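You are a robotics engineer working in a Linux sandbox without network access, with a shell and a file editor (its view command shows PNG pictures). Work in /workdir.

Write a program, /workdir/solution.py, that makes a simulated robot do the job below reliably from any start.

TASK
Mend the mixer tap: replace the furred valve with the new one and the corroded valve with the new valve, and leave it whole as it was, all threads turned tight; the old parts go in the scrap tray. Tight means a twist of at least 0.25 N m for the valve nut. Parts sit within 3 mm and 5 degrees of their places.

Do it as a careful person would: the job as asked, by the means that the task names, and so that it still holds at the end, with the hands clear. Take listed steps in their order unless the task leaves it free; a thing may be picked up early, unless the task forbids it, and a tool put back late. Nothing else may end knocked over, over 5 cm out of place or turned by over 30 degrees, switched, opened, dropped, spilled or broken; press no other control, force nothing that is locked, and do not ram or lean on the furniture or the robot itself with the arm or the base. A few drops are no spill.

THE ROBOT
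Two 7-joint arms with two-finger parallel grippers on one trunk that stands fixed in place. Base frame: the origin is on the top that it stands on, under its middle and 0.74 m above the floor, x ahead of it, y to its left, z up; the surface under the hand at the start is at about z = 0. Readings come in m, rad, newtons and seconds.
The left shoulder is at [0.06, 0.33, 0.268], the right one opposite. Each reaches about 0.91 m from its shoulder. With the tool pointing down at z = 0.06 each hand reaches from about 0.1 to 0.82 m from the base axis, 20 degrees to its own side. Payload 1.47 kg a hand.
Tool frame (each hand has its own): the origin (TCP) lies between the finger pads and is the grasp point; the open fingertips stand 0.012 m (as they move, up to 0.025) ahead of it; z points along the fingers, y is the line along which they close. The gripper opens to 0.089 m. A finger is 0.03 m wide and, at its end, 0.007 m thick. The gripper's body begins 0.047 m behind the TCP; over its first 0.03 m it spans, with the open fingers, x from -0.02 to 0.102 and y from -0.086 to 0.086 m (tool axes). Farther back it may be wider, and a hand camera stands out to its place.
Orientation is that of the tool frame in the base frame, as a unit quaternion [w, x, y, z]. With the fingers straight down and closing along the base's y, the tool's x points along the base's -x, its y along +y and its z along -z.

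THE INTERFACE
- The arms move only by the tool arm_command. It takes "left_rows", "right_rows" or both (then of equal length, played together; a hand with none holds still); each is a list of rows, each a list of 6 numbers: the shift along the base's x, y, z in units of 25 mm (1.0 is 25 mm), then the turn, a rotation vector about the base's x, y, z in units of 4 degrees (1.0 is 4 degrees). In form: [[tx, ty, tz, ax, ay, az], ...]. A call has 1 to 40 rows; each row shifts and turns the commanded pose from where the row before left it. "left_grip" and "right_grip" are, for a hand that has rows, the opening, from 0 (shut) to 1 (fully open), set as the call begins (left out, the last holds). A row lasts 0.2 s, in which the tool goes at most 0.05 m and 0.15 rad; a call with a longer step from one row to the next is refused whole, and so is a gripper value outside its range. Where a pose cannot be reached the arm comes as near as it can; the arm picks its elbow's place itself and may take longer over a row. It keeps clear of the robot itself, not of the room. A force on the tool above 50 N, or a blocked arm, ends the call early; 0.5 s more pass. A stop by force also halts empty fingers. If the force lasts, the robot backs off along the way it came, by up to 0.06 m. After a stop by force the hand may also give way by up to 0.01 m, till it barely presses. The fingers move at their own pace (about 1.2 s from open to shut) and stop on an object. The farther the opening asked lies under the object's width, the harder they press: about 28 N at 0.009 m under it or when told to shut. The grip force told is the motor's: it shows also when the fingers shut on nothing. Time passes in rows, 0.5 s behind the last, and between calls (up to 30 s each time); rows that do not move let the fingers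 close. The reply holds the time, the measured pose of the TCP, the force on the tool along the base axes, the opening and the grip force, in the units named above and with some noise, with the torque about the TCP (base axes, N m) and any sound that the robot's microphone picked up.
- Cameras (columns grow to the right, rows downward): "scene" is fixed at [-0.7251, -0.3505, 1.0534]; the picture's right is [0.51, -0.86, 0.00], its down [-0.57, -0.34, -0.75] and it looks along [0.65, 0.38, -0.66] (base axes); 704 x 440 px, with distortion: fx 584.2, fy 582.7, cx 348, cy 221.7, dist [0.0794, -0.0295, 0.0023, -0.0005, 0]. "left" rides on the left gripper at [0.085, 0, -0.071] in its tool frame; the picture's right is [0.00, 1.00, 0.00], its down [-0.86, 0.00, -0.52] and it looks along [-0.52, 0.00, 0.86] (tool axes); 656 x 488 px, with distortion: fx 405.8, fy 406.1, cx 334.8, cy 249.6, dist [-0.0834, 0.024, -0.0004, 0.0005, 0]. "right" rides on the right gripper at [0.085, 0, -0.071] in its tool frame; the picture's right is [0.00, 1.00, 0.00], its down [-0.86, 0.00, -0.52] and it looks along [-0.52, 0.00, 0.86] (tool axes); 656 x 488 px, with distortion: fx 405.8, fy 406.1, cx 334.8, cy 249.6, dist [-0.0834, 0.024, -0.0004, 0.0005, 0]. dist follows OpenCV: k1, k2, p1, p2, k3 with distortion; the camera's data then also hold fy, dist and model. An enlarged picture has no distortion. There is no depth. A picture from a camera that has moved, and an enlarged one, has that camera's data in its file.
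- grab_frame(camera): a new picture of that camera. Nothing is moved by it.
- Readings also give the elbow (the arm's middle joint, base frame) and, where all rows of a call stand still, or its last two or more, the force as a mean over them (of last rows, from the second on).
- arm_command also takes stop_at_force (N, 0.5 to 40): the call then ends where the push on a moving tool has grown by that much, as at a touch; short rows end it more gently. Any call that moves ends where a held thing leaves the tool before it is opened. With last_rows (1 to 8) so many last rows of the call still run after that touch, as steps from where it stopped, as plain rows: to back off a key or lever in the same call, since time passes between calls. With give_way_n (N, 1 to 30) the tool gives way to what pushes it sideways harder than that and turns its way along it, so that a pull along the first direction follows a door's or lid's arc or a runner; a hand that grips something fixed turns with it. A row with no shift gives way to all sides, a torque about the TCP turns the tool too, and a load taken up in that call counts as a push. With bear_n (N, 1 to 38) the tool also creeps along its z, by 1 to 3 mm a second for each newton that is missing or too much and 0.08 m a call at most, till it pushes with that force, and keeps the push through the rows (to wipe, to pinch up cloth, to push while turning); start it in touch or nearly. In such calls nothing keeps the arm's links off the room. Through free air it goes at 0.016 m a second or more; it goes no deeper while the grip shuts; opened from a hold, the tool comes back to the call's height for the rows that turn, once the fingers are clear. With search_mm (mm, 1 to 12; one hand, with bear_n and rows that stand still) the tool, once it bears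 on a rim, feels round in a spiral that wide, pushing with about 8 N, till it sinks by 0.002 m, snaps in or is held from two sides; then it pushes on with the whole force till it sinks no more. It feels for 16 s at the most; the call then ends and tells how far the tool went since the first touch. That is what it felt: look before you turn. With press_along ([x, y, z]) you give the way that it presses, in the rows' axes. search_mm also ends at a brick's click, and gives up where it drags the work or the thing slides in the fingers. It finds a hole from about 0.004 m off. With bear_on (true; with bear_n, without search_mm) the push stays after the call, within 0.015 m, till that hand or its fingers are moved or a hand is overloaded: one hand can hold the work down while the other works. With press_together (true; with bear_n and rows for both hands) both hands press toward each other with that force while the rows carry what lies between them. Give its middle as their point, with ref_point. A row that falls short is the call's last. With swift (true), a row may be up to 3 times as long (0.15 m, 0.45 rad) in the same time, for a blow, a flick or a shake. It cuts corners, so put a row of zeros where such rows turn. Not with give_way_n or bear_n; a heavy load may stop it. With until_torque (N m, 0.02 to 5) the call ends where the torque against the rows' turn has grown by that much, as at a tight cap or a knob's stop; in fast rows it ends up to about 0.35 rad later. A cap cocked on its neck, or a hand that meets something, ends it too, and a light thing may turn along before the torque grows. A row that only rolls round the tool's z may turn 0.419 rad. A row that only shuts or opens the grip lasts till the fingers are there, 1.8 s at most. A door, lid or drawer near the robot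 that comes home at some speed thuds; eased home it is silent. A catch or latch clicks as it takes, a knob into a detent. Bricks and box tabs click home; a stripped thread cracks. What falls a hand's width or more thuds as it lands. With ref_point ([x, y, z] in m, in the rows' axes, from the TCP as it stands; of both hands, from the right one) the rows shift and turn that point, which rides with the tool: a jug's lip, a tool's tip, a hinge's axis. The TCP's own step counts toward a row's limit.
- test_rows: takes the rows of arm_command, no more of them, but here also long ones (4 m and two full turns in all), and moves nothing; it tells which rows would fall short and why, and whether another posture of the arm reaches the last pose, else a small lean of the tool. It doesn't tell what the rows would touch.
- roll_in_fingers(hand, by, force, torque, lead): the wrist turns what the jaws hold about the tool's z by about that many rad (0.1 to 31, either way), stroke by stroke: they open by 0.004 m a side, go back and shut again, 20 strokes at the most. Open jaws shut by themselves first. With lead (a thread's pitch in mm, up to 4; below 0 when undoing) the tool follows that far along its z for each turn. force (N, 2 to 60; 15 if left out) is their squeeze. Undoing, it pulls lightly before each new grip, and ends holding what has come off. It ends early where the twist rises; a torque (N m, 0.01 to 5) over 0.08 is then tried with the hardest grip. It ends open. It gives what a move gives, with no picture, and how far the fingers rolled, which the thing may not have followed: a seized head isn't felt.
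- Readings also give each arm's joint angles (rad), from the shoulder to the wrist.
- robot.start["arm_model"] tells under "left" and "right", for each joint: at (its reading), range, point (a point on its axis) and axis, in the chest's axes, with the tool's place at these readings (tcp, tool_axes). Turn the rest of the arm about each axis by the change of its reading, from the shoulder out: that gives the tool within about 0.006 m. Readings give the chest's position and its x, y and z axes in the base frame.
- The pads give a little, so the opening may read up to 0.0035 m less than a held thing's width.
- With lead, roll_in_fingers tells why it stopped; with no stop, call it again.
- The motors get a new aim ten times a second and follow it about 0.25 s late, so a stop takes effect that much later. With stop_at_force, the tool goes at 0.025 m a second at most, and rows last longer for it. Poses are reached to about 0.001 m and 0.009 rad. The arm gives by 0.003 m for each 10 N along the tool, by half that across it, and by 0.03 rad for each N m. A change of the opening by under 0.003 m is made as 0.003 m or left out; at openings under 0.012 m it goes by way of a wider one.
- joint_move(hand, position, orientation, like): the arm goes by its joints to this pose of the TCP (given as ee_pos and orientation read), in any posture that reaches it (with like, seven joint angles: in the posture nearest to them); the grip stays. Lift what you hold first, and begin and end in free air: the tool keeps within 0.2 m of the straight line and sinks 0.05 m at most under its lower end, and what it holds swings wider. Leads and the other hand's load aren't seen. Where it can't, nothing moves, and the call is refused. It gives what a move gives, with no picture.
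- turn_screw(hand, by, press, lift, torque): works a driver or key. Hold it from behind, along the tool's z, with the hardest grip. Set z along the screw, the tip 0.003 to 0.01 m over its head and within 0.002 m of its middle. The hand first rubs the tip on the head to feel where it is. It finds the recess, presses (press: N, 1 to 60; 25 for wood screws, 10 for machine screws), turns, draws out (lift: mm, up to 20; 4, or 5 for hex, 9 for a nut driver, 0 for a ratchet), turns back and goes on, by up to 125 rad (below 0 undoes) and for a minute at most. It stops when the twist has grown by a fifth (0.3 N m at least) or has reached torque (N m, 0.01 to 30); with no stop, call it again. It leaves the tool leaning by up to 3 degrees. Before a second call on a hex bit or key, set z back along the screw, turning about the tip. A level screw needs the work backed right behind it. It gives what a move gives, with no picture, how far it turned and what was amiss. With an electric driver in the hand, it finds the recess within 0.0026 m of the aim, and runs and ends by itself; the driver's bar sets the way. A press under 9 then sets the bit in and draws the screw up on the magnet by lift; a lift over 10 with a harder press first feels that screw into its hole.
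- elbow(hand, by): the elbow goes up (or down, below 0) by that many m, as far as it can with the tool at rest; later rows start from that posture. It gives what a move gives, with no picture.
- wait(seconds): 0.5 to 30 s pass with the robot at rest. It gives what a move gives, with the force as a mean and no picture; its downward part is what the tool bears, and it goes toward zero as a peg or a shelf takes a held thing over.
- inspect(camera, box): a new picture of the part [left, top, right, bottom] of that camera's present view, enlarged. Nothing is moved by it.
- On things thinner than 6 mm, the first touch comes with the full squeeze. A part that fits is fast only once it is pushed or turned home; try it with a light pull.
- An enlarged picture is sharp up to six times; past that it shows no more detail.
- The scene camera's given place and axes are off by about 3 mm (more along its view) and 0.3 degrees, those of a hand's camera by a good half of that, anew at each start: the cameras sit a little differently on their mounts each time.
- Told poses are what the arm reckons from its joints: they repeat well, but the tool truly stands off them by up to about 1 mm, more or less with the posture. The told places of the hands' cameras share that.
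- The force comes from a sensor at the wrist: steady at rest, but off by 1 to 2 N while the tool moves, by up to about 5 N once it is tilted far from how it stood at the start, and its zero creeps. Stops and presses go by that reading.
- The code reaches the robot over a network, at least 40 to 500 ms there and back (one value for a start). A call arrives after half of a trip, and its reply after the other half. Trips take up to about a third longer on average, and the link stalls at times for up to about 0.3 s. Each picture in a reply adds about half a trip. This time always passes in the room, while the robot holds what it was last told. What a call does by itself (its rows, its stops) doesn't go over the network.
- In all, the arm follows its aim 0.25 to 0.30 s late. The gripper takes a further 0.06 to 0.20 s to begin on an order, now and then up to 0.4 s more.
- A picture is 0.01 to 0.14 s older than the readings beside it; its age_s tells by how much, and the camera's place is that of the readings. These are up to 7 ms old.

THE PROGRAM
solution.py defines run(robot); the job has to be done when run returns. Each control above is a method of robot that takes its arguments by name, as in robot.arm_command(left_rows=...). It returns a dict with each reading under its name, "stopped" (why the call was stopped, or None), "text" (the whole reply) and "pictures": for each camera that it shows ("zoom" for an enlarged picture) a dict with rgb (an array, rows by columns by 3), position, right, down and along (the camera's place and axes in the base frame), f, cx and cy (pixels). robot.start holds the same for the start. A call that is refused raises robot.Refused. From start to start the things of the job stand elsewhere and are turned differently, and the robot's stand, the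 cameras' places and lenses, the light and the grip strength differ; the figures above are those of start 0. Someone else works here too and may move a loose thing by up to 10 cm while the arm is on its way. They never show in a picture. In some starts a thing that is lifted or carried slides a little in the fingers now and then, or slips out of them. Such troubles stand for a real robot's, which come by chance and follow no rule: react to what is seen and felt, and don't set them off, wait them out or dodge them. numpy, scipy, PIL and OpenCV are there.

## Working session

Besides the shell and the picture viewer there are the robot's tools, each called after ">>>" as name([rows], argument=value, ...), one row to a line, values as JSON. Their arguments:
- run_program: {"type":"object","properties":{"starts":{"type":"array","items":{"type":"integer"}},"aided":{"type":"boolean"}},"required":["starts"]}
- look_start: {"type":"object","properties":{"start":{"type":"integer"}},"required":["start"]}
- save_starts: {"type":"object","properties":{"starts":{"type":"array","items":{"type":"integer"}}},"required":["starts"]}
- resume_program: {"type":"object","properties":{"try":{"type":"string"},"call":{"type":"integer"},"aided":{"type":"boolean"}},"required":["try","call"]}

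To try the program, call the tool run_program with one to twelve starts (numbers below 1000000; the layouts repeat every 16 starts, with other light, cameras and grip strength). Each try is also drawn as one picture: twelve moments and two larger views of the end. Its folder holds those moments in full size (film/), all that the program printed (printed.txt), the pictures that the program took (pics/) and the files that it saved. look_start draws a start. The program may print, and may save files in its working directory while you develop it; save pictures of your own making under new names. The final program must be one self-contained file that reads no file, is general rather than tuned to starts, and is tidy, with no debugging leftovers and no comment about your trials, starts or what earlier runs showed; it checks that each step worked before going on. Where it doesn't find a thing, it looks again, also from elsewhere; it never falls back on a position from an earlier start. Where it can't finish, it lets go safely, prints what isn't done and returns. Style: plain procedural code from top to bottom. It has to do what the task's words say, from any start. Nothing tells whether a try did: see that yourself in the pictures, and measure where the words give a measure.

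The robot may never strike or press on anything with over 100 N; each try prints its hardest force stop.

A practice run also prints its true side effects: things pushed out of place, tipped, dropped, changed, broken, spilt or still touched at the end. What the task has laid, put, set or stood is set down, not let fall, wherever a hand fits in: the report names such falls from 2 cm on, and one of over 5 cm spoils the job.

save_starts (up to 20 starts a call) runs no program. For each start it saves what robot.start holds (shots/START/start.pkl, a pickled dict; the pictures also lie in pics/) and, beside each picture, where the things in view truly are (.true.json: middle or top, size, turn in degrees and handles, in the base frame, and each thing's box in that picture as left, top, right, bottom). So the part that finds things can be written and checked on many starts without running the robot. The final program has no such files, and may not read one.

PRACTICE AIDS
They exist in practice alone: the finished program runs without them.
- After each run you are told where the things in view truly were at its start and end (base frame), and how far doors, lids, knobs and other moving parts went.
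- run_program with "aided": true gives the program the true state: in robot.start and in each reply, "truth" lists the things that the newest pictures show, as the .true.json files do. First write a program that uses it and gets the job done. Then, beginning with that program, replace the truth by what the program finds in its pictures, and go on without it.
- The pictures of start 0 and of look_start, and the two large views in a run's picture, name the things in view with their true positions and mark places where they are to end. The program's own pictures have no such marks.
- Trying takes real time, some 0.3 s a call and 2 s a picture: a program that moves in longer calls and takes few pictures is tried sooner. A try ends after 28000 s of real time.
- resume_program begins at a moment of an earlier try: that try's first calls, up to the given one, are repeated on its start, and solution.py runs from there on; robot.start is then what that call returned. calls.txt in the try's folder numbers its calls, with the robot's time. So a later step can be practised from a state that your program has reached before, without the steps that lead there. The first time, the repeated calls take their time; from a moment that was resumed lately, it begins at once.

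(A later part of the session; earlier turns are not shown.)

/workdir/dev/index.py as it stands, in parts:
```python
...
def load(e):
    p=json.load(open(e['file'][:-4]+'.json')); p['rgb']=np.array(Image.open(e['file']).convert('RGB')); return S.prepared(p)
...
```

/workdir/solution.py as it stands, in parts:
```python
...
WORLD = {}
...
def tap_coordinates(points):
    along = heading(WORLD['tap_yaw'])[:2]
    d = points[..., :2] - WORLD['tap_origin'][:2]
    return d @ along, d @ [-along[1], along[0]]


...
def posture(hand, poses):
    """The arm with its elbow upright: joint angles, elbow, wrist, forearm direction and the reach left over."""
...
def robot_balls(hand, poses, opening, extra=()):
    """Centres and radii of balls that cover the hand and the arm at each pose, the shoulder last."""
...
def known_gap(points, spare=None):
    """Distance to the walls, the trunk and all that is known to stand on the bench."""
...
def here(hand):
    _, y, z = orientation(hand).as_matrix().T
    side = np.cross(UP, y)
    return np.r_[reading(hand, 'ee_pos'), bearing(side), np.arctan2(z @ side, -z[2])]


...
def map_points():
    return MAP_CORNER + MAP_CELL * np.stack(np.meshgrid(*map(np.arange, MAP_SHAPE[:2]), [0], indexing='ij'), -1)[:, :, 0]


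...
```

```bash
cd /workdir && cat src/30_vision.py; cat dev/tail.py dev/drops.py build.sh
```

```text
# ---------------------------------------------------------------- pictures

def snap(hand):
    """A picture from this hand, with the camera's place corrected and the balls that cover the robot in it."""
    picture = call('grab_frame', camera=hand)['pictures'][hand]
    arms = [robot_balls(arm, here(arm)[None], reading(arm, 'opening')) for arm in HANDS]
    picture = dict(picture, balls=[ball for centres, radii, _ in arms for ball in zip(centres[0], radii + 0.003)])
    return prepared(picture, orientation(hand).apply(WORLD['camera_error'][hand]))


def prepared(picture, error=0.0):
    picture = dict(picture, **{key: np.array(picture[key], float) for key in ('position', 'right', 'down', 'along')})
    picture['position'] -= error
    picture['rgb'] = picture['rgb'].astype(np.float32)
    return picture


def project(picture, points):
    d = points - picture['position']
    depth = np.maximum(d @ picture['along'], 1e-3)
    x, y = d @ picture['right'] / depth, d @ picture['down'] / depth
    k1, k2, p1, p2, k3 = picture.get('dist', [0] * 5)
    r = np.minimum(x * x + y * y, 2)
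    gain = 1 + r * (k1 + r * (k2 + r * k3))
    x, y = x * gain + 2 * p1 * x * y + p2 * (r + 2 * x * x), y * gain + p1 * (r + 2 * y * y) + 2 * p2 * x * y
    return np.stack([picture['cx'] + picture['f'] * x, picture['cy'] + picture.get('fy', picture['f']) * y], -1)


def on_plane(picture, pixels, height):
    """Where the rays through these pixels meet a level plane."""
    lens = np.array([[picture['f'], 0, picture['cx']], [0, picture.get('fy', picture['f']), picture['cy']], [0, 0, 1]])
    flat = cv2.undistortPoints(np.float64(pixels).reshape(-1, 1, 2), lens, np.float64(picture.get('dist', [0] * 5)))
    rays = picture['along'] + flat[:, 0] @ [picture['right'], picture['down']]
    return picture['position'] + rays * (height - picture['position'][2]) / np.minimum(rays[:, 2:], -0.05)


def sample(image, pixels):
    """The image's values at a table of pixels; 0 outside it."""
    return cv2.remap(np.float32(image), np.float32(np.clip(pixels, -9, 9999)), None, cv2.INTER_LINEAR)


def colour_mask(picture, colour):
    r, g, b = np.moveaxis(cv2.GaussianBlur(picture['rgb'], (0, 0), 1) + 4, -1, 0)
    if colour == 'red':
        return (r - g) - np.abs(g - b) > 0.28 * r + 4
    return (b - r > 0.3 * b + 4) & (b > 0.95 * g)


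def wood_mask(picture):
    """The wide stretches of the picture that are as warm in colour as the bench."""
    r, _, b = np.moveaxis(cv2.GaussianBlur(picture['rgb'], (0, 0), 2) + 4, -1, 0)
    warmth = np.log(r / b)
    labels, _ = ndimage.label(ndimage.binary_opening(warmth > max(0.3, 0.58 * np.percentile(warmth, 80)), iterations=3))
    return (np.bincount(labels.ravel())[labels] > 6000) & (labels > 0)


def bare_reach(picture, points):
    """How far round each point of a table of points the picture shows plain wood."""
    light = np.log(cv2.GaussianBlur(picture['rgb'].mean(2), (0, 0), 1.5) + 15)
    plain = wood_mask(picture) & (np.hypot(*np.gradient(light)) < 0.035) & ~colour_mask(picture, 'red')
    pixels = ndimage.distance_transform_edt(np.pad(plain[1:-1, 1:-1], 1))
    return sample(pixels, project(picture, points)) * ((points - picture['position']) @ picture['along']) / picture['f']


def patches(picture, mask, height):
    """Middle and area of each patch of the mask, taken to lie level at this height."""
    _, _, stats, middles = cv2.connectedComponentsWithStats(mask.astype(np.uint8))
    points = on_plane(picture, np.nan_to_num(middles), height)
    depth = (points - picture['position']) @ picture['along']
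    areas = stats[:, 4] * depth ** 3 / (picture['f'] ** 2 * (picture['position'][2] - height))
    return [(point, area) for point, area, count in zip(points[1:], areas[1:], stats[1:, 4]) if count >= 12]


def in_sight(picture, points, gap):
    """Which of these points are in the picture, with neither the robot nor what `gap` knows of before them."""
    eye, pixels = picture['position'], project(picture, points)
    seen = ((pixels > 8) & (pixels < np.array(picture['rgb'].shape[1::-1]) - 8)).all(-1)
    rays = unit(points - eye)
    for centre, radius in picture['balls']:
        distance = np.linalg.norm(centre - eye)
        if distance > radius + 0.005:
            seen &= rays @ (centre - eye) < np.sqrt(distance ** 2 - radius ** 2)
    for share in np.linspace(0, 1, 30) ** 1.3:
        seen[seen] = gap(points[seen] * (1 - share) + eye * share) > 0.003
    return seen


# ---------------------------------------------------------------- fitting a part's outline

def edge_field(image, blur):
    """Edge strength by direction (the structure tensor), evened out by the contrast nearby."""
    smooth = cv2.GaussianBlur(image, (0, 0), blur)
    gx, gy = (np.atleast_3d(cv2.Sobel(smooth, -1, *order)) / 8 for order in ((1, 0), (0, 1)))
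    field = np.dstack([(gx * gx).mean(2), (gx * gy).mean(2), (gy * gy).mean(2)])
    return field / (cv2.GaussianBlur(field[..., 0] + field[..., 2], (0, 0), 3 * blur) + (1.7 / blur) ** 2)[..., None]


def outline(shape, feet, axes, eye):
    """Points and tangents on the rims and sides of a stack of cylinders, and which of them the eye sees."""
    sight = eye - feet
    height = (sight * axes).sum(1, keepdims=True)
    front = unit(sight - height * axes + 1e-7)
    distance = (sight * front).sum(1, keepdims=True)
    spots = []
    for radius, low, high in shape:
        for z in sorted({low, high}):
            spots += [(radius, a, z, 0) for a in np.linspace(0, 2 * np.pi, max(12, int(radius * 2500)), endpoint=False)]
        spots += [(radius, a, z, 1) for a in (-np.pi / 2, np.pi / 2) for z in np.arange(low + 0.002, high, 0.003)]
    radius, angle, z, side = np.array(spots).T
    angle = angle - side * np.sign(angle) * np.arcsin(np.minimum(radius / distance, 1))
    x, y = radius * np.cos(angle), radius * np.sin(angle)
    dx, dy, dz = distance - x, -y, height - z + 1e-9
    nearest = -(x * dx + y * dy) / (dx * dx + dy * dy)
    seen = np.ones(x.shape, bool)
    for solid, low, high in shape:
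        if high > low:
            a, b = (low + 2e-4 - z) / dz, (high - 2e-4 - z) / dz
            first, last = np.maximum(np.minimum(a, b), 0), np.maximum(a, b)
            t = np.clip(nearest, first, last)
            seen &= (last <= first) | (np.hypot(x + t * dx, y + t * dy) > solid - 2e-4)
    frame = np.stack([front, np.cross(axes, front), axes], 1)
    points = feet[:, None] + np.stack([x, y, z + 0 * x], -1) @ frame
    tangents = np.stack([-y / radius * (1 - side), x / radius * (1 - side), side + 0 * x], -1) @ frame
    return points, tangents, seen


def match(picture, field, shape, feet, axes):
    """How well the outline lies on edges of its own direction, for each foot and axis."""
    scores = []
    for first in range(0, len(feet), 2000):
        some = slice(first, first + 2000)
        points, tangents, seen = outline(shape, feet[some], np.broadcast_to(axes, feet.shape)[some], picture['position'])
        pixels = project(picture, points)
        tx, ty = np.moveaxis(unit(project(picture, points + 1e-4 * tangents) - pixels), -1, 0)
        xx, xy, yy = np.moveaxis(sample(field, pixels), -1, 0)
        across = np.sqrt(np.maximum(ty * ty * xx - 2 * tx * ty * xy + tx * tx * yy, 0))
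        along = np.sqrt(np.maximum(tx * tx * xx + 2 * tx * ty * xy + ty * ty * yy, 0))
        scores.append(((across - along) * seen).sum(1) / seen.sum(1))
    return np.concatenate(scores)


def appearance(picture, part):
    """The image and the shapes that show a part best, and a weight: a bare rim is fitted more easily.

    Rims come in three sizes, since the camera may stand nearer or farther than it is told to.
    """
    kind, (r, g, b) = part['kind'], np.moveaxis(picture['rgb'], -1, 0)
    if 'top' not in KINDS[kind] or not is_upright(part):
        return picture['rgb'], [KINDS[kind]['shape']], 1.0
    rims = [[(size * radius, length(kind), length(kind)) for radius in KINDS[kind]['top']] for size in (0.965, 1, 1.035)]
    if kind == 'head':
        return r - g if part['colour'] == 'red' else b - r, rims, 0.5
    return picture['rgb'], rims, 0.6


def fit_place(picture, part, reach):
    """The best foot for a part within reach of its present one, at the same height, and its score."""
    image, shapes, weight = appearance(picture, part)
    rough, fine, fits = edge_field(image, 2), edge_field(image, 1), []
    pixel = np.linalg.norm(part['foot'] - picture['position']) / picture['f']
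    for shape in shapes:
        foot, near = part['foot'], reach
        for field, step in ((rough, 2.5), (fine, 0.6), (fine, 0.1)):
            feet = foot + grid(near, step * pixel)
            scores = match(picture, field, shape, feet, part['axis'])
            foot, near = feet[scores.argmax()], step * pixel
        fits.append((foot, weight * scores.max()))
    return max(fits, key=lambda fit: fit[1])


def flat_yaw(picture, head, guess):
    """The bearing, nearest to the guess, of one of a head's eight flats. The corners between them shine."""
    angles = np.linspace(0, 2 * np.pi, 96, endpoint=False)
    ring = head['foot'] + 0.026 * UP + 0.021 * heading(angles)
    shine = np.log(sample(picture['rgb'][..., 2], project(picture, ring)[None])[0] + 20)
    return guess + np.angle(-(shine * np.exp(8j * (angles - guess))).sum()) / 8


# ---------------------------------------------------------------- looking round

def view(point, distance, avoid=(), lean=0.0):
    """A picture of a point from about this lean, by the hand that gets there best, from none of the places `avoid`."""
    options = []
    for hand in HANDS:
        yaws, leans = (a.ravel() for a in np.meshgrid(np.arange(12) * np.pi / 6, np.radians([0, 15, 30, 45])))
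        eyes = point + distance * (np.sin(leans)[:, None] * heading(yaws) + np.cos(leans)[:, None] * UP)
        poses = np.column_stack([eyes, yaws, CAMERA_LEAN - leans])
        poses = shifted(poses, -tool_axes(poses) @ CAMERA)
        sight = room_gap(np.linspace(eyes, eyes * 0.1 + point * 0.9, 30), spare=point).min(0) if 'clutter' in WORLD else 1
        cost = (cramp(clearances(hand, poses, FULL_OPENING), 0.012) + 2 * np.abs(leans - lean) + apart(poses, here(hand))
                + 0.1 * np.abs(twist(hand, poses) - twist(hand, here(hand))) + 8 * np.clip(1 - sight / 0.012, 0, 1)
                + np.where(np.abs(twist(hand, poses)) < MAX_TWIST - 0.3, 0, np.inf)
                + sum(2 * (apart(eyes, shoulder) < 0.2) for shoulder in SHOULDER.values())
                + sum(np.interp(unit(eyes - point) @ unit(eye - point), [0.9, 0.92, 0.98, 1], [0, 5, 5, 50]) for eye in avoid))
        options += [(c, hand, pose) for c, pose in zip(cost, poses) if c < 45]
    for _, hand, pose in sorted(options, key=lambda option: option[0])[:6]:
        if travel(hand, pose, None if hand in WORLD['held'] else FULL_OPENING):
            return snap(hand)
    return None


def cap_pair(picture):
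    """The roundest red and blue caps that stand a tap's width apart, or None."""
    caps = {'red': [], 'blue': []}
    for colour, found in caps.items():
        for point, area in patches(picture, colour_mask(picture, colour), CAP_HEIGHT):
            if 0.35 < area / (np.pi * CAP_RADIUS ** 2) < 1.7:
                foot = point - length('head') * UP
                found.append(fit_place(picture, standing('head', foot, colour=colour), 0.005))
    pairs = [(min(a, b), hot, cold) for hot, a in caps['red'] for cold, b in caps['blue']
             if abs(apart(hot, cold) - COLUMN_PITCH) < 0.01]
    score, hot, cold = max(pairs, key=lambda pair: pair[0], default=(0, None, None))
    return (hot, cold) if score > GOOD_FIT else None


def set_tap(hot, cold):
    WORLD['tap_origin'] = (hot + cold) / 2 * [1, 1, 0]
    WORLD['tap_yaw'] = bearing(cold - hot)


def tap_pictures():
    """Pictures to seek the tap in: those of the start, then with the hands turned, then from other places."""
    start = WORLD['robot'].start['pictures']
    yield from (prepared(start[camera]) for camera in HANDS + ('scene',))
    for angle in (0, 1.6, -1.6):
        for hand in HANDS:
            pose = here(hand)
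            pose[2:] = max(pose[2], 0.4), pose[3] - twist(hand, pose) + angle, 0
            if travel(hand, pose):
                yield snap(hand)
    yield from filter(None, (view(np.array([x, y, 0.0]), 0.55) for x in (0.25, 0.55) for y in (0, 0.35, -0.35)))


def find_tap():
    """Find both caps, and see them again from above. Returns that picture."""
    for picture in tap_pictures():
        caps = cap_pair(picture)
        if caps:
            set_tap(*caps)
            above = view(tap_point(0, -0.06), 0.5)
            caps = above and cap_pair(above)
            if caps:
                set_tap(*caps)
                return above
    raise Trouble('the tap was not found')


def map_points():
    return MAP_CORNER + MAP_CELL * np.stack(np.meshgrid(*map(np.arange, MAP_SHAPE[:2]), [0], indexing='ij'), -1)[:, :, 0]


def update_map(pictures):
    """Whatever the camera sees bare wood through is empty; what is left and is large stands in the way.

    Chrome and fingers mirror the wood, so a footprint is cleared only by a free line of sight.
    A tall thing may lean or overhang, so all of its footprint is barred to the full height.
    """
    ground = map_points()
    heights = WORLD.setdefault('heights', np.full(MAP_SHAPE[:2], TALLEST))
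    for picture in pictures:
        WORLD['bare'] = np.maximum(WORLD.get('bare', 0), bare_reach(picture, ground))
        wood = wood_mask(picture)
        for z in np.arange(0, TALLEST, 0.02):
            empty = (sample(wood, project(picture, ground + z * UP)) > 0.9) & (heights > z)
            if z == 0:
                empty[empty] = in_sight(picture, ground[empty] + 0.005 * UP, known_gap)
            heights[empty] = z
    unknown = (tap_coordinates(ground)[1] > BENCH_W[0]) & (prism_gap(ground, fixed_prisms()) > 0.06)
    large = ndimage.grey_opening(ndimage.grey_closing(heights, 3) * unknown, 7)
    large[ndimage.binary_propagation(large > 0.1, mask=large > 0)] = TALLEST
    solid = np.arange(MAP_SHAPE[2]) * MAP_CELL < ndimage.grey_dilation(large, 3)[..., None]
    WORLD['clutter'] = ndimage.distance_transform_edt(~solid) * MAP_CELL


def map_round(point):
    """Look at a place from above where the map has something tall or unseen near it."""
    if clutter_gap(point[None] + 0.05 * UP)[0] < 0.13:
        update_map(filter(None, [view(point, 0.48)]))


def spot_tray(picture):
    """Middle and yaw of the red tray where the picture shows all of it, else None."""
    mask = ndimage.binary_opening(colour_mask(picture, 'red'), iterations=1)
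    contours, _ = cv2.findContours(mask.astype(np.uint8), cv2.RETR_EXTERNAL, cv2.CHAIN_APPROX_NONE)
    for contour in sorted(contours, key=len, reverse=True)[:4]:
        rim = on_plane(picture, contour[:, 0], TRAY_SIZE[2] * 0.8)
        centre, size, angle = cv2.minAreaRect(np.float32(rim[:, :2]))
        centre = np.r_[centre, 0.0]
        if np.abs(np.sort(size)[::-1] - TRAY_SIZE[:2] - 0.003).max() < 0.014 and on_bench(centre):
            return centre, np.radians(angle + (90 if size[1] > size[0] else 0))
    return None


def spot_new_valves(picture):
    """Feet of the blue valves that stand on the bench in this picture."""
    feet = []
    for point, area in patches(picture, colour_mask(picture, 'blue'), 0.018):
        if 1.2e-4 < area < 1.6e-3 and on_bench(point) and in_sight(picture, point[None] + 0.01 * UP, room_gap)[0]:
            foot, score = fit_place(picture, standing('valve', point * [1, 1, 0]), 0.018)
            if score > 0.45:
                feet.append(foot)
    return feet


def spare_valves():
    return [part for part in WORLD['parts'] if part['name'] == 'new valve' and part['place'] != 'tap']


def survey(picture):
    """Look over the bench for the tray, the new valves and what stands in the way."""
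    near = [(-0.3, -0.1), (-0.2, 0.2), (0.15, 0.14), (0.3, -0.08)]
    far = [(-0.1, -0.15), (0.15, -0.2), (-0.5, 0.05), (0.5, 0.05), (-0.15, 0.38), (-0.45, 0.3), (-0.5, -0.2), (0.5, -0.2)]
    pictures, eyes = [picture], []
    for places in [near] + [[place] for place in far + near + far]:
        pictures += filter(None, [view(tap_point(u, w), 0.48, eyes[:-8]) for u, w in places])
        eyes += [picture['position'] for picture in pictures]
        for tray in filter(None, map(spot_tray, pictures)):
            WORLD['tray'] = tray
        update_map(pictures)
        for foot in [foot for picture in pictures[::-1] for foot in spot_new_valves(picture)]:
            if all(apart(foot, part['foot']) > 0.03 for part in spare_valves()):
                WORLD['parts'].append(standing('valve', foot, name='new valve'))
        pictures = []
        if 'tray' in WORLD and len(spare_valves()) >= len(WORLD['columns']):
            for point in [WORLD['tray'][0]] + [valve['foot'] for valve in spare_valves()]:
                map_round(point)
            return
    raise Trouble('the scrap tray or a new valve was not found')


# ---- dev only
import pickle as _pk, time as _tm, sys as _sys, traceback as _tb
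_run, _call, _fit_place, _seek, _play, _identify, _sightings = run, call, fit_place, seek, play, identify, sightings
_LOG = []; _T = {'truth': []}; _DROP = np.random.default_rng(1); _SEEKS = []
DEV_INHAND = False; DEV_DROP = 0.0; DEV_MAXDROPS = 8; DEV_TILT = 0.0; DEV_EACH = 9
def _who():
    f = _sys._getframe(2); names = []
    while f and len(names) < 9:
        n = f.f_code.co_name
        if n in ('_run', 'run'): break
        if n not in ('play', 'call', '<listcomp>', '<genexpr>', 'persist', 'mend', '_w', 'follow', 'swing', 'take') and n not in names[-1:]: names.append(n)
        f = f.f_back
    return '<'.join(names[:4])
def _near(mid, kind):
    c = [t for t in _T['truth'] if 'centre' in t and kind in t['name'] and 'block' not in t['name'] and (kind != 'valve' or 'nut' not in t['name'])]
    return min(c, key=lambda t: np.linalg.norm(np.array(t['centre']) - mid), default=None)
def call(name, **a):
    n = len(_LOG) + 1
    try: r = _call(name, **a)
    except Exception as e:
        _LOG.append(dict(name=name, args=a, refused=str(e))); print('  %d %s REFUSED %s' % (n, name, e)); raise
    if r.get('truth'): _T['truth'] = r['truth']
    _LOG.append(dict(name=name, args=a, who=_who(), reply={k: v for k, v in r.items() if k != 'pictures'},
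                     held={h: {k: v for k, v in p.items()} for h, p in WORLD['held'].items()}, parts=[dict(p) for p in WORLD['parts']] if name == 'grab_frame' else None,
                     err={h: e.copy() for h, e in WORLD['camera_error'].items()}, tray=WORLD.get('tray')))
    note = ' | '.join(l for l in r['text'].split('\n') if not l.startswith(('left_', 'right_', 't:', 'chest', 'left joints', 'right joints')))
    note = note.replace('the force on the tool changed by as much as was asked', 'touch').split('; the commanded')[0]
    if name == 'test_rows':
        if 'short' in r['text']: print('  %d test %s' % (n, r['text'][:230]))
    elif name in ('grab_frame', 'inspect'): print('  %d pic %s %s' % (n, a['camera'], _who()))
    else:
        h = a.get('hand') or ('left' if 'left_rows' in a else 'right'); p = here(h)
        print('  %d %s %.0f %s [%.4f %.4f %.4f %.0f %.0f] j3 %.2f F%s Tz %.2f op %.4f g %.0f %s %s' % (n, h[0], r.get('t', 0), 'JM' if name == 'joint_move' else len(a.get(h + '_rows', [])), *p[:3], *np.degrees(p[3:]), reading(h, 'joint angles')[2], str(reading(h, 'force').tolist()).replace(',', ''), reading(h, 'wrist_torque')[2], reading(h, 'opening'), reading(h, 'grasp_force'), _who(), note[:150]))
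    return r
def fit_place(picture, part, reach):
    f, s = _fit_place(picture, part, reach)
    if 'name' in part:
        mid = middle(dict(part, foot=f)); t = _near(mid, part['kind'])
        print('   FIT', part['name'], mid.round(4), 'score %.2f' % s, 'truth', t and (t['name'], t['centre'], t['tilt']))
    return f, s
def identify(pictures, part, spot):
    fits = _identify(pictures, part, spot)
    s, q = max(fits, key=lambda f: f[0], default=(0, None))
    print('   IDENT', len(pictures), spot.round(3), '%.2f' % s, q and (middle(q).round(3), q['axis'].round(2), q['place']))
    return fits
def sightings(picture, kind):
    found = _sightings(picture, kind)
    print('   sight', *['%.2f%s' % (s, p.round(2)) for s, p in found[:4]])
    return found
def seek(part):
    n0, lost_at = len(_LOG), part['misses'][-1].copy()
    try: _seek(part)
    finally:
        _SEEKS.append(dict(first=n0 + 1, last=len(_LOG), lost_at=lost_at, part=dict(part)))
        t = _near(middle(part), part['kind'])
        print('   SEEK', part['name'], 'lost at', lost_at.round(3), '->', part['place'], middle(part).round(4), 'tilt %.0f' % np.degrees(np.arccos(np.clip(part['axis'][2], -1, 1))), 'truth', t and (t['name'], t['centre'], t['tilt'], t['yaw']))
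def play(hand, rows, opening=None, **options):
    part = WORLD['held'].get(hand)
    if part and len(rows) > 1 and _T.get('drops', 0) < DEV_MAXDROPS and part.get('drops', 0) < DEV_EACH and _DROP.random() < DEV_DROP and 'bear_n' not in options:
        k = _DROP.integers(1, len(rows))
        if not _play(hand, rows[:k], opening, **options)['stopped']:
            if DEV_TILT and _DROP.random() < DEV_TILT and room_gap(here(hand)[None, :3] + [[0, 0, 0]])[0] > 0.06 and here(hand)[2] > 0.09:
                turn_ = _DROP.normal(0, 1, 3) * [1, 1, 0]
                _call('arm_command', **{hand + '_rows': [row(0 * UP, 0.12 * unit(turn_))] * 4}); _LOG.append(dict(name='tilt'))
            _T['drops'] = _T.get('drops', 0) + 1; part['drops'] = part.get('drops', 0) + 1
            call('arm_command', **{hand + '_rows': [STILL] * 3, hand + '_grip': (reading(hand, 'opening') + 0.012) / FULL_OPENING})
            print('   DROP', part['name'], here(hand).round(3))
            check_hold(dict(text='left the tool'))
    return _play(hand, rows, opening, **options)
def _inhand(hand, tag):
    part = WORLD['held'].get(hand)
    if not part: return
    call('grab_frame', camera=hand); axes = orientation(hand).as_matrix(); p = here(hand)[:3]
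    t = _near(p + axes @ part['grasp'], part['kind'])
    if t: print('   INHAND', tag, part['name'], 'true mid', (1000 * (np.array(t['centre']) - p) @ axes).round(1), 'thought', (1000 * part['grasp']).round(1), 'tilt', t['tilt'], t['name'])
def _after(name, tag):
    f = globals()[name]
    def _w(hand, *a, **k):
        r = f(hand, *a, **k); _inhand(hand, tag); return r
    globals()[name] = _w
def run(robot):
    global _DROP
    np.set_printoptions(suppress=True, linewidth=200, precision=4)
    _DROP = np.random.default_rng(int(robot.start['pictures']['scene']['rgb'].sum()))
    if robot.start.get('truth') and DEV_INHAND:
        _after('carry_over', 'arrived')
    try:
        _run(robot)
    except Exception:
        _tb.print_exc(file=_sys.stdout)
    _pk.dump(dict(log=_LOG, seeks=_SEEKS, start={k: v for k, v in robot.start.items() if k != 'pictures'}, world={k: v for k, v in WORLD.items() if k not in ('robot', 'clutter')}), open('log.pkl', 'wb'))
    print('cpu %.0f' % _tm.process_time()); print(' ' * 2500)


DEV_DROP = 0.2; DEV_MAXDROPS = 9; DEV_TILT = 0.5; DEV_EACH = 1
#!/bin/sh
cd /workdir
if [ "$1" = final ]; then cat src/*.py > solution.py; else cat src/*.py dev/tail.py $1 > solution.py; fi
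python3 -c "import solution"
```

```bash
cd /workdir && ls runs/034_start49 | head -20; sed -n 280,300p runs/034_start49/calls.txt | cut -c1-260; tail -15 runs/034_start49/printed.txt | cut -c1-250
```

```text
calls.txt
film
film.png
log.pkl
pics
printed.txt
solution.py
280 531.4 s test_rows
281 533.3 s arm_command
282 535.2 s joint_move
283 535.5 s test_rows
284 537.9 s arm_command
285 538.2 s test_rows
286 538.5 s grab_frame
287 539.7 s arm_command
288 545.9 s arm_command
289 547.5 s arm_command
290 549.1 s arm_command
291 553.9 s test_rows
292 562.5 s arm_command
293 567.4 s test_rows
294 569.7 s arm_command
295 575.1 s arm_command
296 576.3 s arm_command
297 577.9 s arm_command
298 578.7 s test_rows
299 584.5 s arm_command
  286 pic right snap<look_again<pick_up<fit
   FIT new valve [ 0.2931 -0.0625  0.012 ] score 0.73 truth ('new valve', [0.292, -0.063, 0.012], 90)
  287 r 540 1 [0.3369 -0.0195 0.1084 45 -28] j3 0.03 F[0.1 0.5 0.3] Tz 0.00 op 0.0392 g 0 straight<pick_up<fit head pan, tilt: [-0.578, 1.168]
  288 r 546 27 [0.3077 -0.0475 0.0310 45 -28] j3 0.04 F[0.3 0.1 0.2] Tz -0.03 op 0.0392 g 0 feel_down<close_on<pick_up<fit head pan, tilt: [-0.578, 1.168]
  289 r 548 1 [0.3069 -0.0469 0.0308 45 -28] j3 0.04 F[0.3 0.3 0.5] Tz -0.03 op 0.0157 g 28 set_jaws<close_on<pick_up<fit head pan, tilt: [-0.578, 1.168]
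  290 r 549 4 [0.3082 -0.0480 0.0762 45 -28] j3 0.05 F[0.2 0.0 -0.2] Tz -0.03 op 0.0157 g 28 straight<pick_up<fit head pan, tilt: [-0.578, 1.168]
  292 r 562 36 [0.4913 -0.1014 0.1769 165 58] j3 -0.07 F[0.8 -0.2 -0.3] Tz -0.02 op 0.0157 g 28 travel<park<fit the right wrist leant on something, up to 58 N | head pan, tilt: [-0.578, 1.168] | hardest press of base, trunk or arm so far: 58 N | stop
not finished: the right arm was stopped on its way
  294 r 570 4 [0.4878 -0.1057 0.1768 165 60] j3 -0.06 F[0.9 0.1 0.0] Tz 0.03 op 0.0157 g 28 travel<park<stand_back the right wrist leant on something, up to 104 N | head pan, tilt: [-0.578, 1.168] | hardest press of base, trunk or arm so far: 58 N | 
  295 r 575 40 [0.4869 -0.1056 0.0709 166 60] j3 -0.03 F[0.5 -0.4 1.4] Tz 0.00 op 0.0157 g 27 feel_down<stand_back head pan, tilt: [-0.578, 1.168] | hardest press of base, trunk or arm so far: 58 N | stops so far: 2 | stopped in row 23 (right hand): 
  296 r 576 24 [0.4870 -0.1056 0.0709 166 60] j3 -0.03 F[0.8 -0.2 1.3] Tz 0.05 op 0.0157 g 28 feel_down<stand_back head pan, tilt: [-0.578, 1.168] | hardest press of base, trunk or arm so far: 58 N | stops so far: 2 | stopped in row 2 (right hand): t
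  297 r 578 1 [0.4871 -0.1056 0.0709 166 60] j3 -0.03 F[1.1 0.0 0.8] Tz 0.02 op 0.0352 g 0 set_jaws<stand_back head pan, tilt: [-0.578, 1.168] | hardest press of base, trunk or arm so far: 58 N | stops so far: 2
  299 r 584 25 [0.4581 -0.0997 0.3799 145 -0] j3 0.11 F[0.4 0.3 0.2] Tz -0.01 op 0.0352 g 0 retire<withdraw<stand_back head pan, tilt: [-0.578, 1.168] | hardest press of base, trunk or arm so far: 58 N | stops so far: 2
cpu 93
                                                                                                                                                                                                                                                          
```

```bash
cd /workdir && cat > /tmp/q.py <<'E'
import pickle,sys,numpy as np
sys.path.insert(0,'.')
import solution as S
np.set_printoptions(suppress=True,precision=3,linewidth=200)
d=pickle.load(open('runs/034_start49/log.pkl','rb'))
S.WORLD.update(d['world'])
L=d['log']
for i,e in enumerate(L):
    if e.get('reply') and 'leant' in e['reply'].get('text',''):
        r=e['reply']; print(i+1,r['text'][-900:])
        S.WORLD['now']=r
        h='right'; p=S.here(h); print('pose',p,np.degrees(p[3:]))
        j,el,wr,fore,slack=S.posture(h,p[None]); print('model',j,el,wr,fore,slack); print('true ',np.array(r['right_joint angles']),r['right_elbow'])
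        print('tap', S.WORLD['tap_origin'],np.degrees(S.WORLD['tap_yaw']))
        c,rad,_=S.robot_balls(h,p[None],0.02)
        u,w=S.tap_coordinates(c[0])
        for k in range(16,len(rad)): print(k,c[0,k],rad[k],'u %.3f w %.3f'%(u[k],w[k]),'gap %.3f'%(S.known_gap(c[0,k][None])[0]-rad[k]), 'h',S.WORLD['heights'][int((c[0,k,0]+0.4)/0.01),int((c[0,k,1]+1)/0.01)])
for t in d['start']['truth']: print(t)
E
python3 /tmp/q.py
```

```text
292 01]
left_opening: 0.0888
left_grasp_force: 0.0
left_joint angles: [-0.026, -0.449, 0.019, 2.037, 0.005, 1.553, 1.712]
left_elbow: [-0.0199, 0.327, 0.555]
right_ee_pos: [0.4913, -0.1014, 0.1769]
right_orientation: [-0.483, 0.112, 0.866, 0.06]
right_force: [0.8, -0.2, -0.3]
right_wrist_torque: [-0.02, 0.02, -0.02]
right_opening: 0.0157
right_grasp_force: 27.7
right_joint angles: [0.278, 0.899, -0.065, 1.03, 0.525, 2.126, -2.615]
right_elbow: [0.313, -0.261, 0.41]
right joints allow a turn about the tool's z of: [5.934, -0.524]
the right wrist leant on something, up to 58 N
chest position: [0.0001, 0.0, 0.2681]
chest axes: [[1.0, 0.0, 0.0], [0.0, 1.0, 0.0], [0.0, 0.0, 1.0]]
head pan, tilt: [-0.578, 1.168]
hardest press of base, trunk or arm so far: 58 N
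stops so far: 1
stopped in row 35 (right hand): the arm was blocked (hand on something outside); the commanded pose is now the measured one
pose [ 0.491 -0.101  0.177  2.887  1.017] [165.398  58.269]
model [[ 0.242  0.894  0.     1.038  0.49   2.11  -2.596]] [[ 0.314 -0.267  0.411]] [[ 0.651 -0.184  0.362]] [[ 0.908  0.224 -0.353]] [0.031]
true  [ 0.278  0.899 -0.065  1.03   0.525  2.126 -2.615] [0.313, -0.261, 0.41]
tap [ 0.207 -0.201  0.   ] -89.93032748684372
16 [ 0.581 -0.125  0.217] 0.04 u -0.076 w 0.374 gap 0.126 h 0.0
17 [ 0.564 -0.12   0.294] 0.022 u -0.081 w 0.356 gap 0.162 h 0.0
18 [ 0.602 -0.13   0.248] 0.048 u -0.071 w 0.395 gap 0.097 h 0.0
19 [ 0.648 -0.142  0.277] 0.046 u -0.059 w 0.440 gap 0.054 h 0.0
20 [ 0.693 -0.154  0.306] 0.05 u -0.047 w 0.486 gap 0.004 h 0.0
21 [ 0.651 -0.184  0.362] 0.055 u -0.017 w 0.444 gap 0.041 h 0.0
22 [ 0.57  -0.204  0.394] 0.055 u 0.003 w 0.362 gap 0.123 h 0.0
23 [ 0.488 -0.224  0.426] 0.055 u 0.023 w 0.281 gap 0.204 h 0.0
24 [ 0.406 -0.244  0.457] 0.055 u 0.043 w 0.199 gap 0.221 h 0.0
25 [ 0.304 -0.228  0.411] 0.055 u 0.027 w 0.097 gap 0.172 h 0.0
26 [ 0.323 -0.306  0.411] 0.055 u 0.105 w 0.116 gap 0.173 h 0.0
27 [ 0.23  -0.257  0.368] 0.055 u 0.056 w 0.023 gap 0.084 h 0.02
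28 [ 0.145 -0.237  0.325] 0.055 u 0.035 w -0.063 gap 0.016 h 0.0
29 [ 0.092 -0.24   0.297] 0.055 u 0.038 w -0.116 gap -0.014 h 0.0
30 [ 0.041 -0.252  0.268] 0.055 u 0.051 w -0.167 gap -0.030 h 0.0
31 [ 0.062 -0.34   0.268] 0.055 u 0.138 w -0.145 gap -0.100 h 0.28
294 st_torque: [0.05, 0.04, -0.01]
left_opening: 0.0888
left_grasp_force: 0.0
left_joint angles: [-0.026, -0.449, 0.019, 2.037, 0.005, 1.553, 1.712]
left_elbow: [-0.0199, 0.327, 0.555]
right_ee_pos: [0.4878, -0.1057, 0.1768]
right_orientation: [-0.496, 0.112, 0.859, 0.059]
right_force: [0.9, 0.1, 0.0]
right_wrist_torque: [-0.06, -0.02, 0.03]
right_opening: 0.0157
right_grasp_force: 27.6
right_joint angles: [0.265, 0.906, -0.056, 1.03, 0.525, 2.149, -2.609]
right_elbow: [0.3151, -0.264, 0.407]
right joints allow a turn about the tool's z of: [5.934, -0.524]
the right wrist leant on something, up to 104 N
chest position: [0.0001, 0.0, 0.2681]
chest axes: [[1.0, 0.0, 0.0], [0.0, 1.0, 0.0], [0.0, 0.0, 1.0]]
head pan, tilt: [-0.578, 1.168]
hardest press of base, trunk or arm so far: 58 N
stops so far: 2
stopped in row 4 (right hand): the arm was blocked; the commanded pose is now the measured one
pose [ 0.488 -0.106  0.177  2.888  1.046] [165.465  59.934]
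model [[ 0.233  0.901  0.     1.04   0.496  2.131 -2.601]] [[ 0.315 -0.269  0.409]] [[ 0.653 -0.189  0.357]] [[ 0.907  0.216 -0.362]] [0.031]
true  [ 0.265  0.906 -0.056  1.03   0.525  2.149 -2.609] [0.3151, -0.264, 0.407]
tap [ 0.207 -0.201  0.   ] -89.93032748684372
16 [ 0.579 -0.129  0.214] 0.04 u -0.072 w 0.372 gap 0.128 h 0.0
17 [ 0.563 -0.125  0.291] 0.022 u -0.076 w 0.356 gap 0.162 h 0.0
18 [ 0.601 -0.135  0.244] 0.048 u -0.066 w 0.394 gap 0.098 h 0.0
19 [ 0.647 -0.147  0.272] 0.046 u -0.054 w 0.440 gap 0.054 h 0.0
20 [ 0.693 -0.159  0.3  ] 0.05 u -0.042 w 0.486 gap 0.004 h 0.0
21 [ 0.653 -0.189  0.357] 0.055 u -0.012 w 0.446 gap 0.039 h 0.0
22 [ 0.572 -0.208  0.389] 0.055 u 0.007 w 0.364 gap 0.121 h 0.0
23 [ 0.49  -0.228  0.422] 0.055 u 0.027 w 0.283 gap 0.202 h 0.0
24 [ 0.408 -0.247  0.455] 0.055 u 0.046 w 0.201 gap 0.219 h 0.0
25 [ 0.306 -0.23   0.409] 0.055 u 0.029 w 0.099 gap 0.170 h 0.0
26 [ 0.324 -0.308  0.409] 0.055 u 0.107 w 0.117 gap 0.173 h 0.0
27 [ 0.232 -0.258  0.367] 0.055 u 0.057 w 0.024 gap 0.084 h 0.02
28 [ 0.146 -0.238  0.324] 0.055 u 0.036 w -0.061 gap 0.016 h 0.0
29 [ 0.093 -0.24   0.296] 0.055 u 0.038 w -0.115 gap -0.014 h 0.0
30 [ 0.041 -0.252  0.268] 0.055 u 0.051 w -0.166 gap -0.030 h 0.0
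31 [ 0.062 -0.34   0.268] 0.055 u 0.138 w -0.145 gap -0.100 h 0.28
{'name': 'new valve', 'centre': [0.21, 0.177, 0.033], 'size': [0.024, 0.024, 0.066], 'yaw': -136.0, 'tilt': 0, 'foot_top_z': [0.0, 0.066]}
{'name': 'tap shroud', 'centre': [0.205, -0.11, 0.117], 'size': [0.047, 0.047, 0.03], 'yaw': -90.0, 'tilt': 0, 'foot_top_z': [0.102, 0.133]}
{'name': 'tap shroud', 'centre': [0.205, -0.29, 0.117], 'size': [0.047, 0.047, 0.03], 'yaw': -90.0, 'tilt': 0, 'foot_top_z': [0.102, 0.133]}
{'name': 'hot tap head', 'centre': [0.205, -0.11, 0.15], 'size': [0.042, 0.042, 0.033], 'yaw': -90.0, 'tilt': 0, 'foot_top_z': [0.134, 0.166]}
{'name': 'cold tap head', 'centre': [0.205, -0.29, 0.15], 'size': [0.042, 0.042, 0.033], 'yaw': -90.0, 'tilt': 0, 'foot_top_z': [0.134, 0.166]}
{'name': 'mixer tap leaflet', 'centre': [0.456, -0.503, 0.133], 'size': [0.42, 0.193, 0.265], 'yaw': -89.0, 'tilt': 0, 'foot_top_z': [0.0, 0.265]}
{'name': 'scrap tray', 'centre': [0.272, -0.543, 0.014], 'size': [0.13, 0.1, 0.028], 'yaw': -95.0, 'tilt': 0, 'foot_top_z': [0.0, 0.028]}
```

View /workdir/runs/034_start49/film.png

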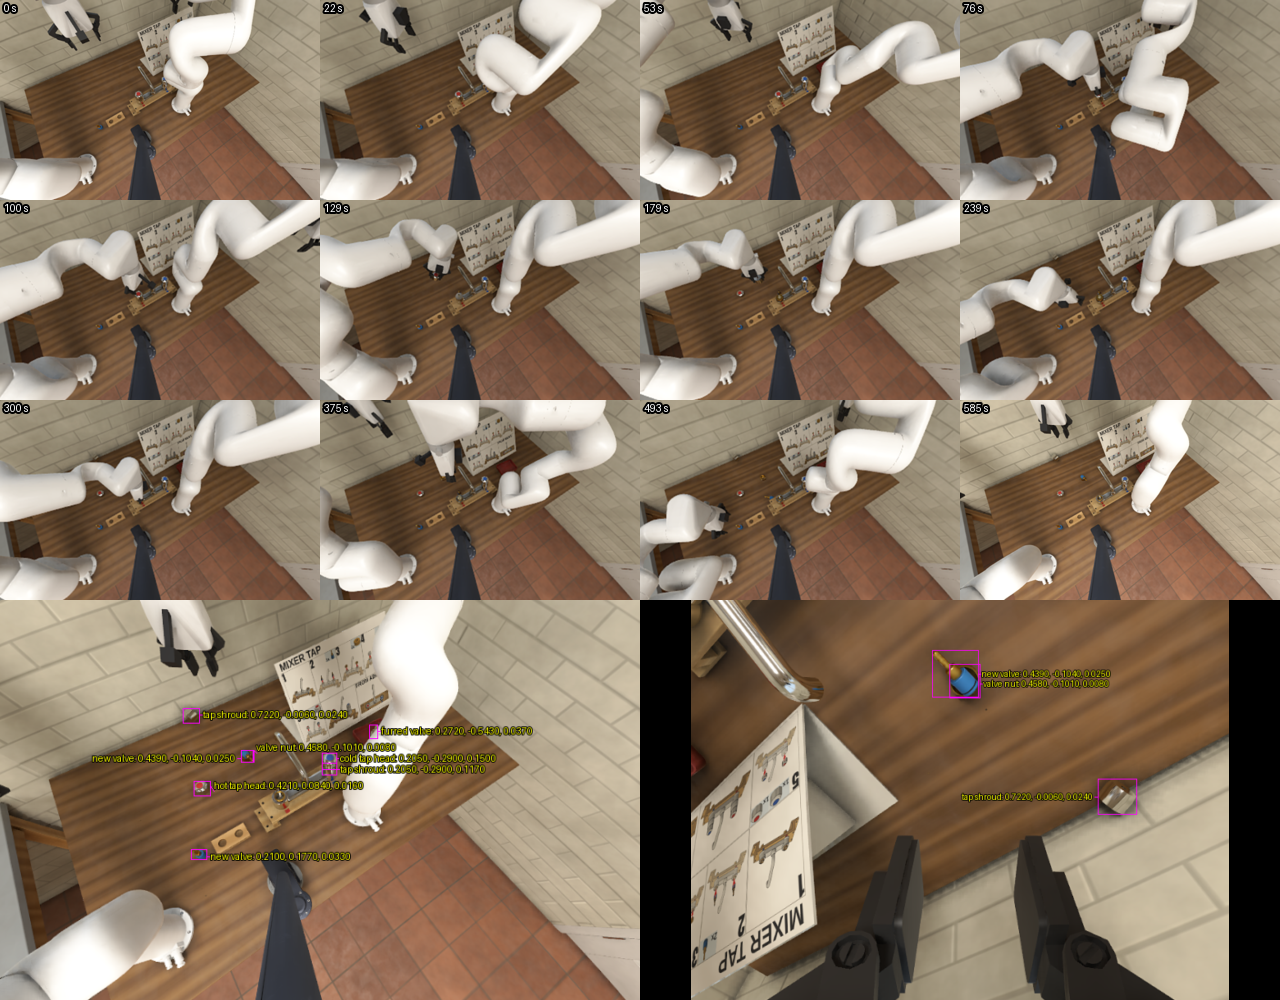

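```bash
cd /workdir && for f in runs/*/printed.txt; do if ! grep -q "DROP" $f; then grep -H -E "slipped out|left the tool" $f | cut -c1-200 | head -3; fi; done | tail -40; cat dev/mock.py | head -60; cat dev/ev.sh
```

```text
runs/005_start12/printed.txt:go left t 50.4 p [0.3576, 0.2799, 0.2198] F [0.2, 0.1, 0.1] T [-0.02, 0.03, -0.01] op 0.0087 gf 1.2 j [0.88, -0.716, -0.611, 2.569, -0.405, 1.223, -2.597] stop stopped in 
runs/024_start10/printed.txt:  57 l 85 3 [0.2546 0.3399 0.2103 -45 1] j3 -0.02 F[0.2, 0.1, -0.4] Tz 0.01 op 0.0296 g 1 straight<pull_off<strip stopped in row 3 (left hand): the held thing left the too
runs/024_start10/printed.txt:the hot head slipped out of the fingers
runs/024_start10/printed.txt:  144 l 248 6 [0.2539 0.3402 0.1934 146 -0] j3 0.39 F[0.0, 0.3, -0.2] Tz 0.01 op 0.0072 g 1 straight<unscrew<strip stopped in row 5 (left hand): the held thing left the to
runs/024_start13/printed.txt:  127 r 200 JM [0.2548 0.0401 0.2805 -155 0] j3 0.36 F[-0.3, 0.0, 0.0] Tz 0.01 op 0.0000 g 20 travel<park<strip heard: thud | stopped (right hand): the held thing left the
runs/024_start13/printed.txt:the hot nut slipped out of the fingers
runs/024_start8/printed.txt:  247 r 435 7 [0.1206 0.1218 0.2802 90 0] j3 0.09 F[0.2, 0.1, 0.2] Tz 0.01 op 0.0252 g 2 travel<carry_over<put_on<screw_on heard: thud | stopped in row 7 (right hand): the 
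runs/024_start8/printed.txt:the hot nut slipped out of the fingers
runs/024_start9/printed.txt:  180 r 306 20 [0.1503 0.0505 0.0518 150 0] j3 0.07 F[-0.2, 0.2, -0.4] Tz 0.00 op 0.0000 g 7 feel_down<set_down<park<strip stopped in row 5 (right hand): the held thing lef
runs/024_start9/printed.txt:the hot nut slipped out of the fingers
runs/025_start33/printed.txt:  124 r 254 4 [0.2035 -0.1111 0.1937 60 -0] j3 0.03 F[-0.3 -0.3 0.1] Tz 0.00 op 0.0000 g 23 straight<pick_up<scrap stopped in row 4 (right hand): the held thing left the t
runs/025_start33/printed.txt:the hot valve slipped out of the fingers
runs/025_start33/printed.txt:  237 l 466 25 [0.3483 -0.1265 0.2194 2 -0] j3 0.16 F[-0.3 -0.1 -0.2] Tz 0.00 op 0.0093 g 1 travel<carry_over<put_on<fit heard: thud | stopped in row 14 (left hand): the h
runs/025_start39/printed.txt:  191 r 311 33 [0.2493 -0.0056 0.2191 170 -0] j3 0.11 F[0.2 0.1 0.2] Tz -0.01 op 0.0173 g 1 travel<carry_over<put_on<fit head pan, tilt: [-0.447, 1.251] | heard: thud, thu
runs/025_start39/printed.txt:the hot nut slipped out of the fingers
runs/025_start41/printed.txt:  256 r 453 16 [0.4007 0.1539 0.2198 63 0] j3 0.12 F[-0.1 -0.4 -0.2] Tz 0.00 op 0.0207 g 1 travel<carry_over<put_on<fit heard: thud | stopped in row 10 (right hand): the h
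runs/025_start41/printed.txt:the hot shroud slipped out of the fingers
runs/025_start41/printed.txt:  512 l 906 4 [0.3803 0.2408 0.0994 -15 0] j3 0.02 F[0.0 -0.1 -0.9] Tz 0.01 op 0.0000 g 23 straight<pick_up<fit stopped in row 4 (left hand): the held thing left the tool
runs/031_start103/printed.txt:  309 r 594 13 [0.3008 0.1468 0.2054 75 0] j3 0.16 F[0.3 -0.1 -0.4] Tz 0.00 op 0.0347 g 1 travel<carry_over<put_on<fit heard: thud | stopped in row 6 (right hand): the he
runs/031_start103/printed.txt:the hot shroud slipped out of the fingers
runs/031_start103/printed.txt:  530 l 1052 3 [0.4813 -0.0501 0.0755 -45 -1] j3 -0.21 F[0.0 -0.1 -0.3] Tz 0.00 op 0.0203 g 1 straight<park<strip heard: thud | stopped in row 3 (left hand): the held thi
runs/031_start105/printed.txt:  589 l 1213 17 [0.3791 -0.0896 0.1985 -150 0] j3 0.09 F[0.4 -0.4 0.3] Tz 0.01 op 0.0192 g 1 travel<carry_over<put_on<fit stopped in row 6 (left hand): the held thing lef
runs/031_start105/printed.txt:the cold shroud slipped out of the fingers
import pickle,sys,time,types,numpy as np,glob
from scipy.spatial.transform import Rotation as R
S=types.ModuleType('S'); exec(compile(''.join(open(f).read() for f in sorted(glob.glob('/workdir/src/*.py'))),'solution.py','exec'),S.__dict__)
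np.set_printoptions(suppress=True,precision=3,linewidth=200)
class Robot:
    class Refused(Exception): pass
    def __init__(s,start): s.start=start; s.now={k:v for k,v in start.items() if k.startswith(('left','right'))}; s.n=0; s.rows=0; s.maxz=[]
    def rep(s,text=''): s.n+=1; return dict(s.now,text=text,stopped=None)
    def put(s,h,p,q):
        s.now[h+'_ee_pos']=list(p); s.now[h+'_orientation']=list(np.roll(q.as_quat(),1)); S.WORLD['now'].update(s.now)
        s.now[h+'_joint angles']=list(S.posture(h,S.here(h)[None])[0][0])
    def arm_command(s,**a):
        h='left' if 'left_rows' in a else 'right'; p=np.array(s.now[h+'_ee_pos']); q=R.from_quat(np.roll(s.now[h+'_orientation'],-1))
        for r in a[h+'_rows']:
            assert np.linalg.norm(r[:3])*0.025<=0.05 and (np.radians(4*np.linalg.norm(r[3:]))<=0.15 or (np.linalg.norm(r[3:5])<0.3 and np.radians(4*abs(r[5]))<0.41)),r
            p=p+0.025*np.array(r[:3]); q=R.from_rotvec(np.radians(4*np.array(r[3:])))*q; s.rows+=1
        if h+'_grip' in a: s.now[h+'_opening']=a[h+'_grip']*0.089 or s.width
        s.put(h,p,q); return s.rep()
    def joint_move(s,hand,position,orientation,like): s.put(hand,position,R.from_quat(np.roll(orientation,-1))); return s.rep()
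    def test_rows(s,**a): return s.rep('every row is in reach')
def wrap(name,pre=None,post=None):
    f=getattr(S,name)
    def g(*a,**k):
        if pre: pre(*a,**k)
        r=f(*a,**k)
        if post: post(r,*a,**k)
        return r
    setattr(S,name,g)
def setup(s):
    D=pickle.load(open(f'/workdir/runs/024_start{s}/log.pkl','rb')); W=S.WORLD; W.clear(); w=D['world']; rb=Robot(D['start'])
    W.update(robot=rb,now=dict(rb.now),parts=[],columns=[],held={},dice=np.random.default_rng(0),camera_error={h:np.zeros(3) for h in S.HANDS},**{k:w[k] for k in ('tap_origin','tap_yaw','tray','heights','bare')})
    S.list_columns(); S.update_map([])
    first=next(e for e in D['log'] if e.get('parts') and 'measure_column' in e['who'])
    for p in first['parts']:
        if p['name']=='new valve': W['parts'].append(S.standing('valve',p['foot'],name='new valve'))
    rb.now.update({k:v for k,v in first['reply'].items() if k.startswith(('left','right'))}); W['now'].update(rb.now)
    return rb
S.snap=lambda h:None; S.look_again=lambda h,p:None; S.bare_reach=lambda *a:np.ones((1,1)); S.see_tray=lambda p:None
S.map_round=lambda p:None; S.fit_place=lambda pic,part,r:(part['foot'],2); S.flat_yaw=lambda p,h,g:g; S.press_cap=lambda *a:None; S.holds_fast=lambda *a:True
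def _sd(hand,column):
    del S.WORLD['held'][hand]; column['nut'].update(place='tap',foot=S.seat_point(column,'nut')); S.straight(hand,S.hovering('nut',S.here(hand))); return True
S.screw_down=_sd
wrap('close_on',pre=lambda h,p,pose,w:setattr(S.WORLD["robot"],"width",S.KINDS[p["kind"]]["holds"][w][0] if w>=0 else S.length(p["kind"])))
wrap('unscrew',pre=lambda h,c:(setattr(S.WORLD['robot'],'width',0.0385),print(' stroke %.0f'%np.degrees(np.ptp(S.turning_yaws(h,c))),end='')))
wrap('pick_up',post=lambda g,part,*a:print(' | %s %s c%.0f s%d%s'%(part['name'],g['hand'][0],g['cost'],g['stops'],'' if not any(g['style']) else ' (%.0f,%d,%g)'%(np.degrees(g['style'][0]),*g['style'][1:])),end=''))
wrap('let_go',pre=lambda h,place,z:place=='bench' and print(' ->%s'%S.here(h)[:2].round(2),end=''))
wrap('route',post=lambda r,h,g,*a:r is None and print(' NOROUTE',h[0],g,end=''))
if __name__=='__main__':
  for s in map(int,sys.argv[1:]):
    t=time.time(); rb=setup(s); print('\n==',s,end='')
    try:
        for c in S.WORLD['columns']: S.mend(c)
        for h in S.HANDS: S.stand_back(h)
    except S.Trouble as e: print('\nTROUBLE',e)
    print('\n  calls',rb.n,'rows',rb.rows,'%.0f s'%(time.time()-t))
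#!/bin/sh
for d in /workdir/runs/$1*; do echo "== $(basename $d)"; grep -v "^  [0-9]\|FIT\|sight\|^ *$\|INHAND" $d/printed.txt | sed -e "s/slipped out of the fingers/slip/; s/array//g; s/lost at \[[^]]*\]//; s/  */ /g" | awk '/IDENT/{for(i=1;i<=NF;i++) if($i ~ /]$/){printf "id%s ", $(i+1); break}; next} /DROP/{printf "D "; next} /SEEK/{sub(/ SEEK [a-z]* [a-z]*/,""); print; next} {printf "%s | ", $0}' | cut -c1-230; echo; done
```

```bash
cd /workdir && cat > /tmp/q.py <<'E'
import pickle,sys,numpy as np,glob
sys.path.insert(0,'.')
import solution as S
np.set_printoptions(suppress=True,precision=3,linewidth=200)
for f in sorted(glob.glob('runs/024*/log.pkl'))+sorted(glob.glob('runs/03[2-4]*/log.pkl')):
    d=pickle.load(open(f,'rb')); S.WORLD.update(d['world'])
    if 'heights' not in d['world']: continue
    g=S.map_points(); u,w=S.tap_coordinates(g); m=(S.WORLD['heights']==0)
    mid=m&(np.abs(u)<0.6)
    out=[]
    for lo in (-0.6,-0.4,-0.2,0.0):
        k=m&(u>lo)&(u<lo+0.2); out.append(w[k].max() if k.any() else np.nan)
    k=m&(np.abs(w)<0.2)
    print(f[5:-8],np.array(out),'u max %.2f'%u[k].max(),'yaw %.0f'%np.degrees(S.WORLD['tap_yaw']))
E
python3 /tmp/q.py
```

```text
024_start0 [0.538 0.538 0.537 0.426] u max 0.69 yaw -90
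024_start1 [0.426 0.526 0.526 0.526] u max 0.62 yaw -90
024_start10 [0.453 0.524 0.525 0.525] u max 0.69 yaw -90
024_start12 [0.534 0.534 0.534 0.534] u max 0.70 yaw -90
024_start13 [0.505 0.505 0.534 0.504] u max 0.69 yaw -90
024_start14 [0.506 0.506 0.526 0.506] u max 0.69 yaw -90
024_start2 [0.536 0.535 0.535 0.535] u max 0.69 yaw 0
024_start3 [0.509 0.498 0.537 0.497] u max 0.69 yaw -90
024_start4 [0.535 0.535 0.535 0.425] u max 0.70 yaw -90
024_start7 [0.528 0.527 0.527 0.527] u max 0.70 yaw -90
024_start8 [0.533 0.534 0.526 0.436] u max 0.69 yaw -90
024_start9 [0.527 0.527 0.537 0.426] u max 0.70 yaw -90
032_start20 [0.534 0.534 0.524 0.414] u max 0.69 yaw -90
032_start26 [0.523 0.524 0.524 0.524] u max 0.69 yaw -90
033_start20 [0.534 0.534 0.524 0.414] u max 0.69 yaw -90
033_start26 [0.523 0.524 0.524 0.524] u max 0.69 yaw -90
034_start26 [0.524 0.524 0.525 0.525] u max 0.69 yaw -90
034_start49 [0.413 0.533 0.533 0.533] u max 0.70 yaw -90
034_start55 [0.526 0.536 0.536 0.536] u max 0.70 yaw -90
034_start66 [0.525 0.525 0.525 0.525] u max 0.69 yaw -0
```

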